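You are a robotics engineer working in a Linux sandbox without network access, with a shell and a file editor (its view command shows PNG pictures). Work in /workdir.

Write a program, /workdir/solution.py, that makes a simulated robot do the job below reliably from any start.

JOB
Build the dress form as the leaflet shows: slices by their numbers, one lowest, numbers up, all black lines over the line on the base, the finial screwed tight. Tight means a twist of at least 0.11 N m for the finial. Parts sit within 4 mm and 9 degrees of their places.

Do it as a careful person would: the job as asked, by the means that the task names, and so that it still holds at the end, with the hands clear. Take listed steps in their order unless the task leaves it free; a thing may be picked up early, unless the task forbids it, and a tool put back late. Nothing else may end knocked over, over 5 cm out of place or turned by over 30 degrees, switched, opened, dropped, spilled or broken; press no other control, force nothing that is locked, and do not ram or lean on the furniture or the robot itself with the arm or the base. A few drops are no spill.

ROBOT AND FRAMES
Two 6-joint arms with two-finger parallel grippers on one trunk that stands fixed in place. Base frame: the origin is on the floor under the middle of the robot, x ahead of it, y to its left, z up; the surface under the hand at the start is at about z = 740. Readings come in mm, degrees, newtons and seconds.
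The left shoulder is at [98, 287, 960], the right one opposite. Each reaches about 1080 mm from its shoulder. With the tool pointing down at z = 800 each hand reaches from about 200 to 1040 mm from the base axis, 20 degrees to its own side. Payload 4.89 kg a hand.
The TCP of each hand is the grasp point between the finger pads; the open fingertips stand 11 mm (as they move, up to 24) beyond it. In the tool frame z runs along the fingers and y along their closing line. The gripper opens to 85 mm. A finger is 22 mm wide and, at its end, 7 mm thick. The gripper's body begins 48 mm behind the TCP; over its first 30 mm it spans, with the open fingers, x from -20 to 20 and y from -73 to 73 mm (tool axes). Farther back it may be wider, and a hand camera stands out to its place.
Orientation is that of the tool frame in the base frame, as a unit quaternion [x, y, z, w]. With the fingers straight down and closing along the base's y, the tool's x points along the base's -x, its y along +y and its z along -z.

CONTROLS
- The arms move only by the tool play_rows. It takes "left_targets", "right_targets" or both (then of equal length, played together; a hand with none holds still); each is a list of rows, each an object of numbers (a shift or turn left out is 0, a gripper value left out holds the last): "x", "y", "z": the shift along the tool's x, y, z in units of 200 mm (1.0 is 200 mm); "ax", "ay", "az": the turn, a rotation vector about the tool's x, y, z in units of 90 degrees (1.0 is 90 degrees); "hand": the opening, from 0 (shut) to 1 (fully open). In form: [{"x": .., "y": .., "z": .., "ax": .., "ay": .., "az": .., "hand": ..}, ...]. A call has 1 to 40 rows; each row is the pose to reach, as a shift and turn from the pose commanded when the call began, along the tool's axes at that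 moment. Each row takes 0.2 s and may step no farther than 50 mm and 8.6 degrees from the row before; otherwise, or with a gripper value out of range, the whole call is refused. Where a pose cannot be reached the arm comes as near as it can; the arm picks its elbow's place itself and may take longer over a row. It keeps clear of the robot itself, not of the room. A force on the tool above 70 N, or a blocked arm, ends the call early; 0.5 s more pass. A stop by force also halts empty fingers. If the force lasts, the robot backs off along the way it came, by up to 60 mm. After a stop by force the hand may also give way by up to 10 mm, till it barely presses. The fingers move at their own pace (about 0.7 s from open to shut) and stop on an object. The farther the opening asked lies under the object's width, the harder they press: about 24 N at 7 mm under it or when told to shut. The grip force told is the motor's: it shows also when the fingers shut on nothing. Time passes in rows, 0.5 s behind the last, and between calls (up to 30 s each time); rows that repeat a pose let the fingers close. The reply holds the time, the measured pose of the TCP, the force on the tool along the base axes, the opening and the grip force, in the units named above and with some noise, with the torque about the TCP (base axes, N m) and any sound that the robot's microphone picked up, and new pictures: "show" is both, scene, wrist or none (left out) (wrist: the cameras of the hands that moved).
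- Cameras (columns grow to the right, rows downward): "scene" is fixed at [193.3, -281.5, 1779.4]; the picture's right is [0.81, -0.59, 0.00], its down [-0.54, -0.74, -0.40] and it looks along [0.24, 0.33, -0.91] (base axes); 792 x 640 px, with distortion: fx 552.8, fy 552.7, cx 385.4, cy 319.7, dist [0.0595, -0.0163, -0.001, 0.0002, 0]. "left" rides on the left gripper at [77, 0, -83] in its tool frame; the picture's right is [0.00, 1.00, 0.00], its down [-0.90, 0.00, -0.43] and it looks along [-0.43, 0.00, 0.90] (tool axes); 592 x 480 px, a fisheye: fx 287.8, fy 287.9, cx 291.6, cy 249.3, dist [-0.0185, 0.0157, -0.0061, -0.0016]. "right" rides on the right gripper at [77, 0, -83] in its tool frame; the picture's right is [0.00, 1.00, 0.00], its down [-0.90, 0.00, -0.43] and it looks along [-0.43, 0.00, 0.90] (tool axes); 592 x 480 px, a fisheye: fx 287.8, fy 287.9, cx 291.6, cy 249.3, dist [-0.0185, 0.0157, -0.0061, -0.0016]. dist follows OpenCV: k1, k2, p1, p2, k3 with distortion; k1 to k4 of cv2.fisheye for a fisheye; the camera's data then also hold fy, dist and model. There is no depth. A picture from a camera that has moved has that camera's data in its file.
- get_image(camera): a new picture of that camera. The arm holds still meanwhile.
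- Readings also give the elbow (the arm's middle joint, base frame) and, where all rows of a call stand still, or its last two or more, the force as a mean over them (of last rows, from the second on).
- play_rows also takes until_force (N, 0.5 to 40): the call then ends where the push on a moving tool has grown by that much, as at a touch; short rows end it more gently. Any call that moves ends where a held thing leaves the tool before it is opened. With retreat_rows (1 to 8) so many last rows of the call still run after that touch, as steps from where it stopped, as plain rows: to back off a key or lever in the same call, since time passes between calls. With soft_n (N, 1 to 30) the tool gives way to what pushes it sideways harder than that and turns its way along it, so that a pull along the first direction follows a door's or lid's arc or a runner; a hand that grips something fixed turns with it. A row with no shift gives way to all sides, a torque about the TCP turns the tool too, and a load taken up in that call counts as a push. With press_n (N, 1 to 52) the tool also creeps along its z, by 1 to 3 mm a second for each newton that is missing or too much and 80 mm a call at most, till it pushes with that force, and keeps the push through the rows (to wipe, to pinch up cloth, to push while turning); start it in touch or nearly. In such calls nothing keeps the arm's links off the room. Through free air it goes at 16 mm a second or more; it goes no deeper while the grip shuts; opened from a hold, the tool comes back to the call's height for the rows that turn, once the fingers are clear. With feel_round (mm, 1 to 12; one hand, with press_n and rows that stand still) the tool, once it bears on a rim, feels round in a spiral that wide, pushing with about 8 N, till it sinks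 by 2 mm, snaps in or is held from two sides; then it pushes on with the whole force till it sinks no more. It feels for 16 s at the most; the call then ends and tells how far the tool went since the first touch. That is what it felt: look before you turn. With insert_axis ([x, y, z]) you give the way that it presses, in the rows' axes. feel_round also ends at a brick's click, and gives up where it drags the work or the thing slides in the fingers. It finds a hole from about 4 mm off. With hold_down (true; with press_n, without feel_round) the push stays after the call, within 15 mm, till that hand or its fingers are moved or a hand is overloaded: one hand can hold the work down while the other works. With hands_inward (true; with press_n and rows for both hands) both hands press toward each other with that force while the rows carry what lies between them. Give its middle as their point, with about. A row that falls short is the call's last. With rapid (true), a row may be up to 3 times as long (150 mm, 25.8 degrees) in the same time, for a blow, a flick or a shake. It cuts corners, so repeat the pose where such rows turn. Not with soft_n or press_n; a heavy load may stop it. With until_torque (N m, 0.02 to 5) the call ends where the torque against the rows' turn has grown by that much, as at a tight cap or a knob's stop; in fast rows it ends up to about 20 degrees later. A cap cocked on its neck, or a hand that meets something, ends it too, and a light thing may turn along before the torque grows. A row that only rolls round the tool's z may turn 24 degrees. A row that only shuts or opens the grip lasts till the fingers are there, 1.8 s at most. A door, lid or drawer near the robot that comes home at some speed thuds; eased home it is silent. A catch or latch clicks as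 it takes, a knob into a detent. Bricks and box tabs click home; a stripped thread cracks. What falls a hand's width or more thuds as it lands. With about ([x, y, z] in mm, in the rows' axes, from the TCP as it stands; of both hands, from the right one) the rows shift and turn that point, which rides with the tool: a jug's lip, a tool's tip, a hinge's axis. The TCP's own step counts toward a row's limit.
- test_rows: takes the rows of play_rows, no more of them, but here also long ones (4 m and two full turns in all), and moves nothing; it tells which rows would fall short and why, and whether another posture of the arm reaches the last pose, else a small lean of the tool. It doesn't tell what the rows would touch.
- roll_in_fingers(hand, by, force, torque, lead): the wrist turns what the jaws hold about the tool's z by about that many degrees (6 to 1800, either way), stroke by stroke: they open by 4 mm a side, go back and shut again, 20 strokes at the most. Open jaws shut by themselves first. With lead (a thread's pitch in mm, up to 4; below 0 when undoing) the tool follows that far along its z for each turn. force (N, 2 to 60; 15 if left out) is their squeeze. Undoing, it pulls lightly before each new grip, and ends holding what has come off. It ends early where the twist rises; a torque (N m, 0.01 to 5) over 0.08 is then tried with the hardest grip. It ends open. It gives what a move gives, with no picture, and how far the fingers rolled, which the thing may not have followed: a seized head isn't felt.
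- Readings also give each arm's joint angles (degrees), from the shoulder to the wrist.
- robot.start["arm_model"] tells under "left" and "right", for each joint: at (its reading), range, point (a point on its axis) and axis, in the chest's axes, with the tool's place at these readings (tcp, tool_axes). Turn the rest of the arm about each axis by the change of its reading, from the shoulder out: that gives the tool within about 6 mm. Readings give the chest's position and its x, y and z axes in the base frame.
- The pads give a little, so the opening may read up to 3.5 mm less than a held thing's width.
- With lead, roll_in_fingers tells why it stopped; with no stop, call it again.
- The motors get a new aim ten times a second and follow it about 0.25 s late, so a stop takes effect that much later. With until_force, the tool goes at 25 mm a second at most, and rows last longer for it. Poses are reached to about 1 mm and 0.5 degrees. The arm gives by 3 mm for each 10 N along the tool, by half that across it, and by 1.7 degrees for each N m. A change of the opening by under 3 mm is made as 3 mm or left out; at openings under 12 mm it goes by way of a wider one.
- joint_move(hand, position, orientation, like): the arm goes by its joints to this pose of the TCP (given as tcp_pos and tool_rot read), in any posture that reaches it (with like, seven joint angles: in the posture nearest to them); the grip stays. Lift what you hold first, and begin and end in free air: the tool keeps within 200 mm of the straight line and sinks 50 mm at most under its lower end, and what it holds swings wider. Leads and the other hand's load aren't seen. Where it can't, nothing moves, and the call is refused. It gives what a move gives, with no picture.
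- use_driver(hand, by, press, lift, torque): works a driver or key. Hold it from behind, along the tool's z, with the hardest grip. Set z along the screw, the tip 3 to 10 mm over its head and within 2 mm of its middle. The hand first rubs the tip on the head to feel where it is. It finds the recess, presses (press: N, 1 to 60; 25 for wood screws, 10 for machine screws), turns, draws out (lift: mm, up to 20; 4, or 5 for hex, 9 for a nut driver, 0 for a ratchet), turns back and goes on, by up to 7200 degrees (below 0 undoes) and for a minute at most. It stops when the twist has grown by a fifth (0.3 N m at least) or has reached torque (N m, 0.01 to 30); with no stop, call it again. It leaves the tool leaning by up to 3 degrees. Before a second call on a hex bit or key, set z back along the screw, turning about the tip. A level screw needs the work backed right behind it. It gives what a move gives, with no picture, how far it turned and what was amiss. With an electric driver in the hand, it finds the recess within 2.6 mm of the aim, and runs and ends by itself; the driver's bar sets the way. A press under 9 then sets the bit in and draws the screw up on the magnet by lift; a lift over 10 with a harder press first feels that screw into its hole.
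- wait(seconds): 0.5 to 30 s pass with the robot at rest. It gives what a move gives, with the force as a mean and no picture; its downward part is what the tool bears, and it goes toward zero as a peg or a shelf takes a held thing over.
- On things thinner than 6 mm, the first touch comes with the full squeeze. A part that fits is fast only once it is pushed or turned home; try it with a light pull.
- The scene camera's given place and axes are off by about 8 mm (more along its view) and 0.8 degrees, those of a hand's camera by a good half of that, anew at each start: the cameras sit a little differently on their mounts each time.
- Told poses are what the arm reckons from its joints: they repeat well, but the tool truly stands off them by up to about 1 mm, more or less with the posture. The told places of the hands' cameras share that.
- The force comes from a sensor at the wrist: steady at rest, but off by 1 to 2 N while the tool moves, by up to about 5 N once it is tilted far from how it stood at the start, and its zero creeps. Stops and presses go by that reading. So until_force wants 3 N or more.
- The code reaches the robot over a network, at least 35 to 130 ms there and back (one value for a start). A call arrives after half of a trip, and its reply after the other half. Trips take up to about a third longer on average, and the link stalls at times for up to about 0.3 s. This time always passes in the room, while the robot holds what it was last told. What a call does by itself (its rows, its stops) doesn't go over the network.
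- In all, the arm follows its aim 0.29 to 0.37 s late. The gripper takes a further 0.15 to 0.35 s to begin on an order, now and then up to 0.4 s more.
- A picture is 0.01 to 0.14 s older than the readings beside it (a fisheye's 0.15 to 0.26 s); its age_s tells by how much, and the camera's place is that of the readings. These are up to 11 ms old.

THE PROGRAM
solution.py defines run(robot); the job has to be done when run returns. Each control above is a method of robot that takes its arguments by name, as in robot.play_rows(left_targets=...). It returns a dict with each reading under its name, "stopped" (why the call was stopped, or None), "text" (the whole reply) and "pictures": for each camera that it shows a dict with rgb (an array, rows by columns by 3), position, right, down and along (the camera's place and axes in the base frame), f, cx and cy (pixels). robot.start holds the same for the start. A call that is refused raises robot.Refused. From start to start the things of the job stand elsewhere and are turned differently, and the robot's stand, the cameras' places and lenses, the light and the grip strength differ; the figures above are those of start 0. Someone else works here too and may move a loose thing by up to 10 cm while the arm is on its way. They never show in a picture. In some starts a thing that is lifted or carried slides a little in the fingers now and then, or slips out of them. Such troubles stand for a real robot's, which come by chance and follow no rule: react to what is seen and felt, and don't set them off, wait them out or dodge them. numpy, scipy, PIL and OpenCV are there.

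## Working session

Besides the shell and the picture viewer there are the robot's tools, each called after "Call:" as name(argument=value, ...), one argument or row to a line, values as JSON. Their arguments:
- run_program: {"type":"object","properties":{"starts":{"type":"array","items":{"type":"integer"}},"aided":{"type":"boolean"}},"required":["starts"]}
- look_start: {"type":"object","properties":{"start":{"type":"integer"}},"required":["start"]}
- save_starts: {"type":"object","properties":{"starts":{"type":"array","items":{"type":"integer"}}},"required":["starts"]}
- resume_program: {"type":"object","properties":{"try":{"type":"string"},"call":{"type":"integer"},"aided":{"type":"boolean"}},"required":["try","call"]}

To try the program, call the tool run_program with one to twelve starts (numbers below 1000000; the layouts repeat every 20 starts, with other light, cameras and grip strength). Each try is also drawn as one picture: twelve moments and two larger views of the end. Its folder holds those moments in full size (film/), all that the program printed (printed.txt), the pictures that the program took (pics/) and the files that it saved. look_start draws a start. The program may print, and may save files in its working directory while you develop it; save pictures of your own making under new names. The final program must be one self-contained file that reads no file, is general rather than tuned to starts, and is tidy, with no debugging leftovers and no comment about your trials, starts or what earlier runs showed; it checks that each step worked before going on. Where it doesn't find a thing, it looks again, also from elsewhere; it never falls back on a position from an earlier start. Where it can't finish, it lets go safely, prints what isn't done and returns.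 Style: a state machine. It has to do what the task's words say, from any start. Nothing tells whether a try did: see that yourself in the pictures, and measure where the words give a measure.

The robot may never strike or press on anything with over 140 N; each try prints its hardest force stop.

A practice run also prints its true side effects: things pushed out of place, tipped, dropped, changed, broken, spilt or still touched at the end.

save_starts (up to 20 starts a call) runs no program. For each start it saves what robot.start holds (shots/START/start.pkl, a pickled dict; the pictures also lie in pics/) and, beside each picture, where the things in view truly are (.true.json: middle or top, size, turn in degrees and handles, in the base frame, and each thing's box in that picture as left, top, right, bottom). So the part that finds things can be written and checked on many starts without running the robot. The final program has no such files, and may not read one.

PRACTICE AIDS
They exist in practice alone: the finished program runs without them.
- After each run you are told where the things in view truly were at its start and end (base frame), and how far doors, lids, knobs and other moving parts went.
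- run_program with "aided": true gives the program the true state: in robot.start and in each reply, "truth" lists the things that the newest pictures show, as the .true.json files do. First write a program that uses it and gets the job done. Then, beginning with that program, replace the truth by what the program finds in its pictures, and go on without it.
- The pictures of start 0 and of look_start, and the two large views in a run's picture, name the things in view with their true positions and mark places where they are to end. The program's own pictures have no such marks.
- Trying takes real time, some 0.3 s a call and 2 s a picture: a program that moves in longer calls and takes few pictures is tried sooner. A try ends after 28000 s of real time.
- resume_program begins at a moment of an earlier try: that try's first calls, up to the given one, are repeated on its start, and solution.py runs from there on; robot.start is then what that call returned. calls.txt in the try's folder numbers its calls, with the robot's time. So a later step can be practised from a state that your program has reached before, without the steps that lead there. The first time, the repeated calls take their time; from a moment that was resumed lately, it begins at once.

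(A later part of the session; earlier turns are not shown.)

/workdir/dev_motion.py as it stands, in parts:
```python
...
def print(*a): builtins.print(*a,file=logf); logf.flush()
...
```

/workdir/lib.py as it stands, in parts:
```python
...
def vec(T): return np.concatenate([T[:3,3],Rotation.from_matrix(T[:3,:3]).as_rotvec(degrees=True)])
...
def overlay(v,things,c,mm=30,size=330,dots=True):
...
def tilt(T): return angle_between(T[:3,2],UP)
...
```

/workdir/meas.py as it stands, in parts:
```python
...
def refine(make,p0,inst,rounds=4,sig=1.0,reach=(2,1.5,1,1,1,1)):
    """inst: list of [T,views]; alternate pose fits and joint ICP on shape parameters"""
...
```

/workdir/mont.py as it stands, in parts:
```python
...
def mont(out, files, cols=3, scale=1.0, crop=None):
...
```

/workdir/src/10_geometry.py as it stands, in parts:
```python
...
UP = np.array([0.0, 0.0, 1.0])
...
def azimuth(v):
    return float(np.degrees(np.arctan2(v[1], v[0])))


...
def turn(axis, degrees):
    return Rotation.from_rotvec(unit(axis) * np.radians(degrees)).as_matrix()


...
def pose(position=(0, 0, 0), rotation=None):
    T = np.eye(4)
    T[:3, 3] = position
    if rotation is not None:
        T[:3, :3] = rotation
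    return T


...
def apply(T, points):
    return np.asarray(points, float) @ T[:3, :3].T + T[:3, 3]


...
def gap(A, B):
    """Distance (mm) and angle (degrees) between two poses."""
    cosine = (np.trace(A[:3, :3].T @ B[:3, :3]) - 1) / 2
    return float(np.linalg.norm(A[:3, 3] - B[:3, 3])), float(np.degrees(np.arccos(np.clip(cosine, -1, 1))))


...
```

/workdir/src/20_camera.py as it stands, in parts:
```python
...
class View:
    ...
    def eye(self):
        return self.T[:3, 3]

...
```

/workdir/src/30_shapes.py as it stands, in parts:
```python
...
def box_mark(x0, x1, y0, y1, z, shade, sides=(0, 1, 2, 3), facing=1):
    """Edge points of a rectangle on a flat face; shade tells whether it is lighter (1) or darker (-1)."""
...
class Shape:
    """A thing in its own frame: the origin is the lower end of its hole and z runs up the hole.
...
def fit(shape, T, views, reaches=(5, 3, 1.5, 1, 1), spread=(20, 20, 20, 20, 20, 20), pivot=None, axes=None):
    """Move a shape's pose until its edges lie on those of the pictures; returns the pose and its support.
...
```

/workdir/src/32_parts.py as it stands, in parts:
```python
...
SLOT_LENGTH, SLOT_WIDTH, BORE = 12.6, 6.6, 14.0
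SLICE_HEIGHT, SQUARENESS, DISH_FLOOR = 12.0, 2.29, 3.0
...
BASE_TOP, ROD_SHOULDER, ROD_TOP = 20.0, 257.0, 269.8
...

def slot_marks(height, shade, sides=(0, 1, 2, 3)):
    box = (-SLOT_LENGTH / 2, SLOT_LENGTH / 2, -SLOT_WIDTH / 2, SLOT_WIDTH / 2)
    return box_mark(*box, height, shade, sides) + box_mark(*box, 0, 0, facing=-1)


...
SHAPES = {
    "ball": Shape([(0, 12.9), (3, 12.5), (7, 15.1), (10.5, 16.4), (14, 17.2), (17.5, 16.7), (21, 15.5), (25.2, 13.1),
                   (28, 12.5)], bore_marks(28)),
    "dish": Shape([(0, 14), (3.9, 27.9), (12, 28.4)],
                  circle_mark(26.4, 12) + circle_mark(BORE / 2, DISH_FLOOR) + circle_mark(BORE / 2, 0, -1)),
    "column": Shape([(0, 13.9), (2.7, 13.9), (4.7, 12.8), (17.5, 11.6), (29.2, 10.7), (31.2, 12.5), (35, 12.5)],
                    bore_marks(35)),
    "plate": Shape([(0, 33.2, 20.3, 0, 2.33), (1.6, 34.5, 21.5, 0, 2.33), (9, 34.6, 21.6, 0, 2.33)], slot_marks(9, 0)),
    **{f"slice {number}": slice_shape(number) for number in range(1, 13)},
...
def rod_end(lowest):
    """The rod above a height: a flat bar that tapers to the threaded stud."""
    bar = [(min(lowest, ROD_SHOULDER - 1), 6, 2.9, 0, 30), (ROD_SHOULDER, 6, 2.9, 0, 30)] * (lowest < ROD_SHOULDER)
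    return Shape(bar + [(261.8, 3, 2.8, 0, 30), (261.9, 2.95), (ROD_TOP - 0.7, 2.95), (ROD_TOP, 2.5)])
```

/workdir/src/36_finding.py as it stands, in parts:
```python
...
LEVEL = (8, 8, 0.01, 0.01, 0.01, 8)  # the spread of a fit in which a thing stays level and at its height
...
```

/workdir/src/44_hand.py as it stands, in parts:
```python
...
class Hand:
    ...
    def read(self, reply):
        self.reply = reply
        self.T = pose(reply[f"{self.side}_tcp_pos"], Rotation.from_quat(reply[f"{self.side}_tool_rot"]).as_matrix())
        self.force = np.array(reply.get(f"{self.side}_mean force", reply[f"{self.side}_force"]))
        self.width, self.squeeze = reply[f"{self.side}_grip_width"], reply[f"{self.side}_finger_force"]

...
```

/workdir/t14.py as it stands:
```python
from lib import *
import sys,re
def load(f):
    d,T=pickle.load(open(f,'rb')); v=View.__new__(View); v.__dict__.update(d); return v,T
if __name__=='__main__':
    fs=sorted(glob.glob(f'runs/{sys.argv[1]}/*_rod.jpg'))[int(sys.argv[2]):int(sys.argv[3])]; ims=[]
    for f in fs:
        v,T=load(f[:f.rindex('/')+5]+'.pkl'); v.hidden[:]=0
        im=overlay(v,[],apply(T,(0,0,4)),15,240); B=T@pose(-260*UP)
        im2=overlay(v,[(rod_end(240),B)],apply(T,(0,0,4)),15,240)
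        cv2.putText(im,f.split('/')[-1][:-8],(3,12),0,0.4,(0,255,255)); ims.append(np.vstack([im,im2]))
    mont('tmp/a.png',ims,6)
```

View /workdir/tmp/a.png

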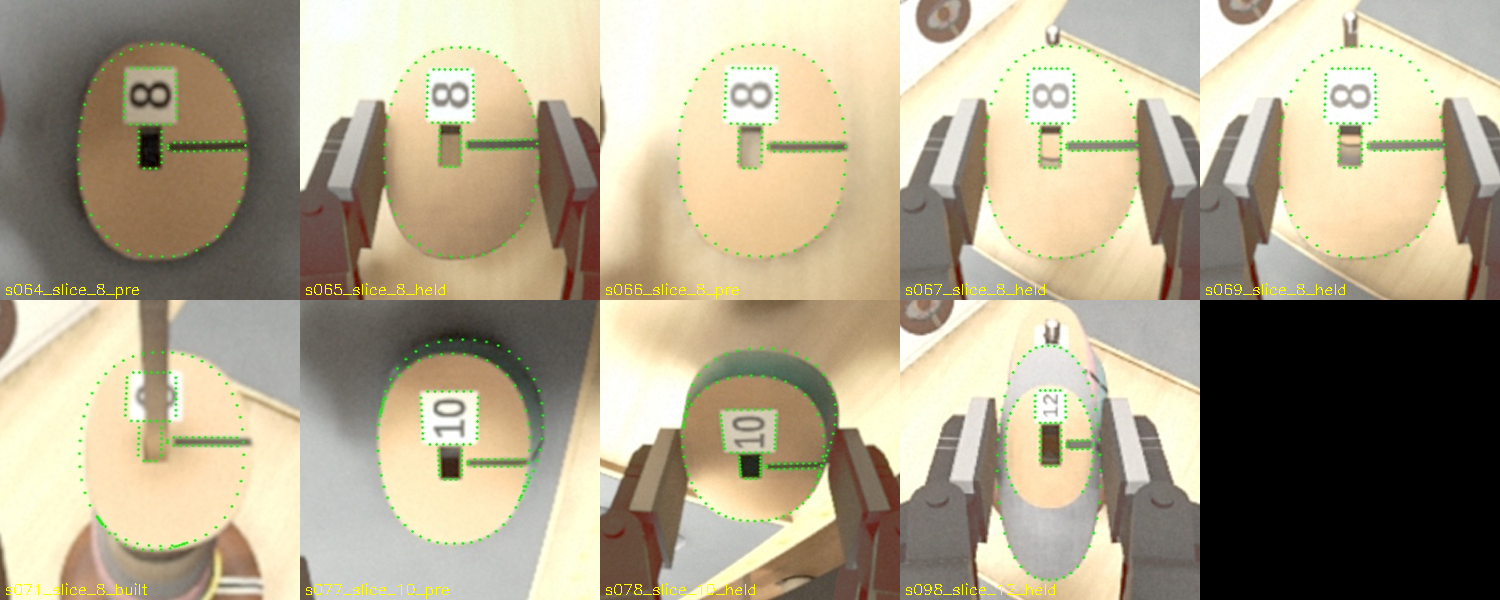

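```bash
cd /workdir
cat > t15.py <<'E'
from meas import *
from t14 import load
inst=[]
for f in sorted(glob.glob('runs/009_start*/s*_plate_pre.jpg'))[::2]:
    v,T=load(f[:f.rindex('/')+5]+'.pkl'); inst.append([T,[v]])
k=[i for i,t in enumerate(TR) if 'plate' in t['name']][0]; print(TR[k])
print(sorted(set(str(t) for t,v in C))[:12])
r=[v for t,v in C if t!='survey' and np.linalg.norm((v.eye+v.T[:3,2]*(v.eye[2]-752)/-v.T[2,2])[:2]-TR[k]['centre'][:2])<45]
print(len(r))
c=TR[k]['centre']; T0=pose((c[0],c[1],748),turn(UP,TR[k]['yaw'] if 'yaw' in TR[k] else TR[k]['turn']))
inst.append([T0,r])
def make(p):
    a0,b0,a1,b1,a2,b2,h,L,W,n=p; box=(-L/2,L/2,-W/2,W/2)
    return Shape([(0,a0,b0,0,n),(1.6,a1,b1,0,n),(h,a2,b2,0,n)],box_mark(*box,h,0)+box_mark(*box,0,0,facing=-1))
p,sh,S=refine(make,[33.2,20.3,34.5,21.5,34.6,21.6,9,14.2,8.2,2.33],inst,6,np.array([1,1,1,1,1,1,.3,1,1,.2]))
print(p,np.round(S,2)); print([vec(I[0])[[2]].round(1).tolist()+[round(tilt(I[0]),1)] for I in inst])
mont('tmp/a.png',[overlay(v,[(sh,I[0])],apply(I[0],sh.middle),42,300) for I in inst[-3:] for v in I[1]][:8],4)
E
OMP_NUM_THREADS=1 python3 t15.py
```

```text
{'name': 'hip plate', 'centre': [492.0, -144.0, 752.0], 'size': [70.0, 44.0, 9.0], 'yaw': 82.0, 'tilt': 0, 'foot_top_z': [748.0, 757.0], 'box': [278, 83, 332, 116]}
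["(0, 'stem ball')", "(1, 'pin dish')", "(10, 'body slice')", "(11, 'body slice')", "(12, 'body slice')", "(13, 'body slice')", "(14, 'body slice')", "(15, 'finial')", "(16, 'neck')", "(17, 'cap')", "(18, 's12')", "(2, 'stem column')"]
4
[33.2  20.3  34.58 21.64 34.75 21.71  8.88 14.2   8.66  2.3 ] [0.71 0.71 0.43 0.71 0.7  0.7  0.59]
[[742.0, 2.8], [742.3, 1.9], [746.4, 11.6], [742.4, 2.3], [741.9, 2.7], [742.3, 3.6], [747.8, 0.3]]
```

```bash
cd /workdir && cat >> t15.py <<'E'
ims=[]
for I in [inst[0],inst[3]]:
    v=I[1][0]; c=apply(I[0],sh.middle); T=pose((*(v.eye+(c-v.eye)*(752.5-v.eye[2])/(c[2]-v.eye[2]))[:2],748),turn(UP,azimuth(I[0][:,0]))); T=fit(sh,T,[v],(2,1,1),LEVEL)[0]
    ims.append(overlay(v,[(sh,T)],apply(T,(12,0,9)),28,480))
ims+=[overlay(v,[(sh,inst[-1][0])],apply(inst[-1][0],(0,0,5)),40,480) for v in inst[-1][1]]
mont('tmp/a.png',ims,3)
E
OMP_NUM_THREADS=1 python3 t15.py >/dev/null
```

```text
(no output)
```

View /workdir/tmp/a.png

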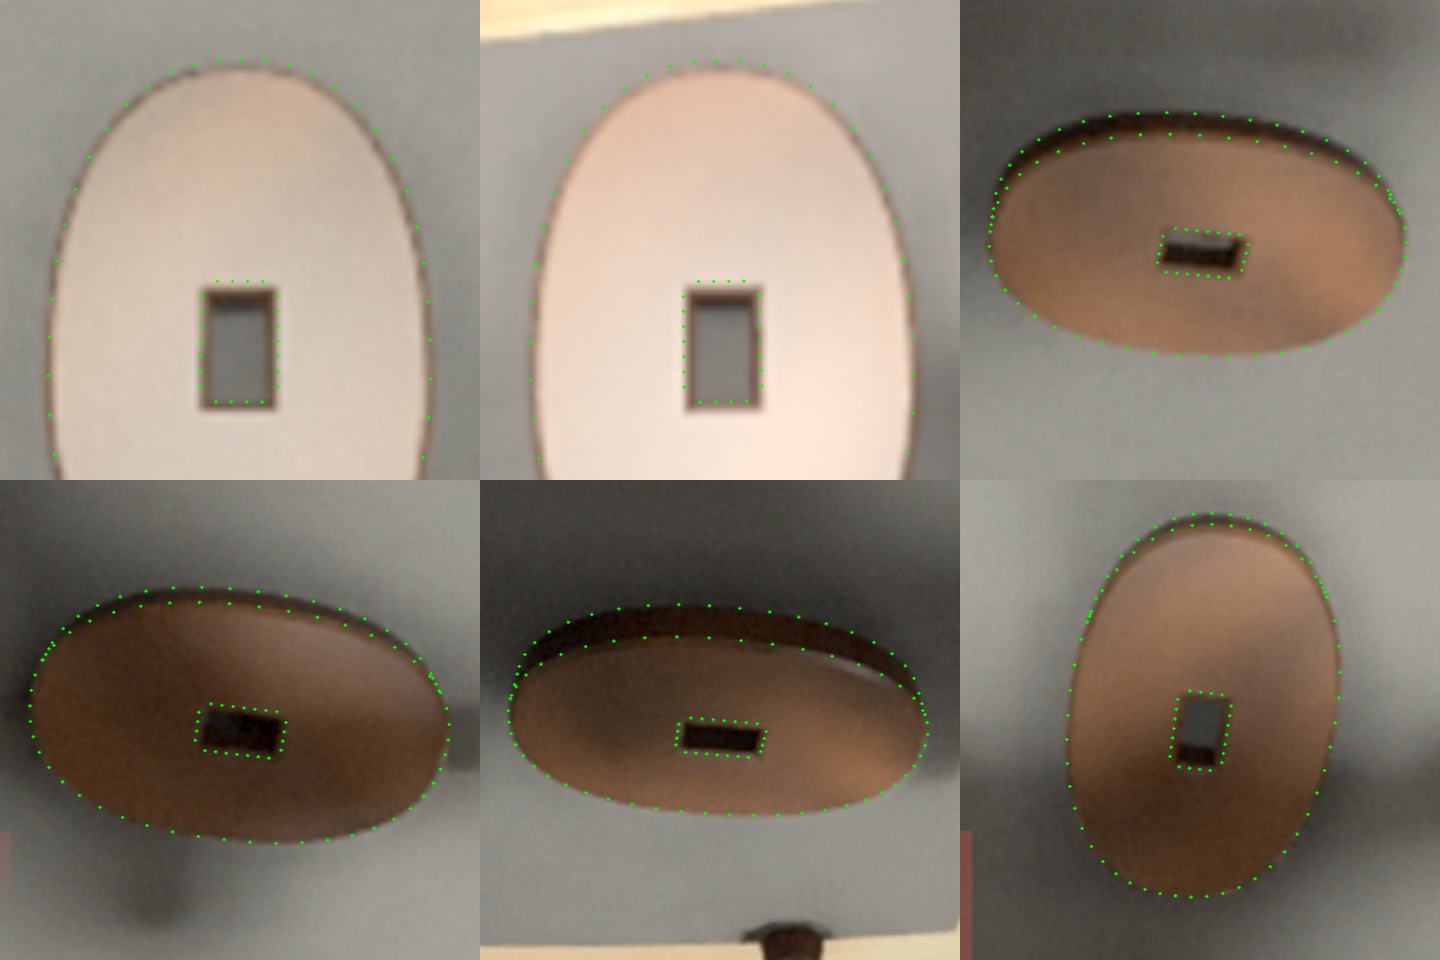

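```bash
cd /workdir && python3 - <<'E'
import re
p='src/32_parts.py'; s=open(p).read()
s=s.replace('''def slot_marks(height, shade, sides=(0, 1, 2, 3)):
    box = (-SLOT_LENGTH / 2, SLOT_LENGTH / 2, -SLOT_WIDTH / 2, SLOT_WIDTH / 2)
''','''def slot_marks(height, shade, sides=(0, 1, 2, 3), chamfer=0.0):
    x, y = SLOT_LENGTH / 2 + chamfer, SLOT_WIDTH / 2 + chamfer
    box = (-x, x, -y, y)
''')
s=s.replace('''Shape([(0, 33.2, 20.3, 0, 2.33), (1.6, 34.5, 21.5, 0, 2.33), (9, 34.6, 21.6, 0, 2.33)], slot_marks(9, 0)),''',
'''Shape([(0, 33.4, 20.4, 0, 2.3), (1.6, 34.6, 21.7, 0, 2.3), (9, 34.4, 21.4, 0, 2.3)],
                   slot_marks(9, -1, chamfer=0.5)),''')
s=s.replace('''    bar = [(min(lowest, ROD_SHOULDER - 1), 6, 2.9, 0, 30), (ROD_SHOULDER, 6, 2.9, 0, 30)] * (lowest < ROD_SHOULDER)
    return Shape(bar + [(261.8, 3, 2.8, 0, 30), (261.9, 2.95), (ROD_TOP - 0.7, 2.95), (ROD_TOP, 2.5)])''',
'''    bar = [(lowest, 6, 2.9, 0, 30), (ROD_SHOULDER, 6, 2.9, 0, 30), (261.8, 3, 2.8, 0, 30)]
    stud = [(261.9, 2.95), (ROD_TOP - 0.7, 2.95), (ROD_TOP, 2.5)]
    return Shape(bar + stud if lowest < ROD_SHOULDER else stud)''')
open(p,'w').write(s)
E
cat > t16.py <<'E'
from t14 import *
names=list(SHAPES)
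def seat(i): return BASE_TOP+sum(DISH_FLOOR if n=='dish' else SHAPES[n].height for n in names[:i])
for run in sys.argv[1:]:
    print(run)
    for f in sorted(glob.glob(f'runs/{run}/s*_built.jpg')):
        v,T=load(f[:f.rindex('/')+5]+'.pkl'); n=f.split('/')[-1][5:-10].replace('_',' '); i=names.index(n)
        B=pose((*T[:2,3],740),turn(UP,azimuth(T[:,0]))); out=[]
        for j in (i,i+1):
            if j>=len(names): continue
            P=B@pose(seat(j)*UP); Q,q=fit(SHAPES[names[j]],P,[v],(4,3,2,1,1),(2,2,0.3,0.3,0.3,2)); out.append('%.2f d%.1f'%(q,gap(P,Q)[0]))
        print('  ',n.ljust(9),*out)
E
OMP_NUM_THREADS=1 python3 t16.py 009_start1 009_start15
```

```text
009_start1
   ball      0.43 d0.6 0.18 d0.7
   dish      0.56 d0.3 0.19 d0.6
   column    0.52 d0.4 0.13 d0.9
   plate     0.48 d0.4 0.14 d0.7
   slice 1   0.39 d0.4 0.22 d1.0
   slice 2   0.40 d0.1 0.21 d0.3
   slice 3   0.34 d0.3 0.21 d0.4
   slice 4   0.44 d0.2 0.27 d0.5
   slice 5   0.35 d0.1 0.19 d0.4
   slice 6   0.47 d1.1 0.20 d1.2
   slice 7   0.45 d0.4 0.19 d0.6
   slice 8   0.46 d2.0 0.17 d2.3
   slice 9   0.40 d0.3 0.16 d0.3
   slice 10  0.48 d0.8 0.28 d1.3
   slice 11  0.39 d0.5 0.29 d0.8
009_start15
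   ball      0.41 d0.7 0.18 d1.8
   dish      0.55 d0.5 0.18 d0.3
   column    0.50 d1.0 0.11 d1.1
   plate     0.52 d0.1 0.21 d1.5
   slice 1   0.49 d0.3 0.22 d0.1
   slice 2   0.18 d1.2 0.12 d0.6
   slice 3   0.43 d0.7 0.26 d0.5
   slice 4   0.47 d0.7 0.26 d0.8
   slice 5   0.50 d0.2 0.21 d1.0
   slice 6   0.55 d0.4 0.20 d0.1
   slice 7   0.51 d0.8 0.19 d0.6
   slice 8   0.48 d0.0 0.16 d0.7
   slice 9   0.54 d0.5 0.21 d0.7
   slice 10  0.58 d0.7 0.30 d0.8
```

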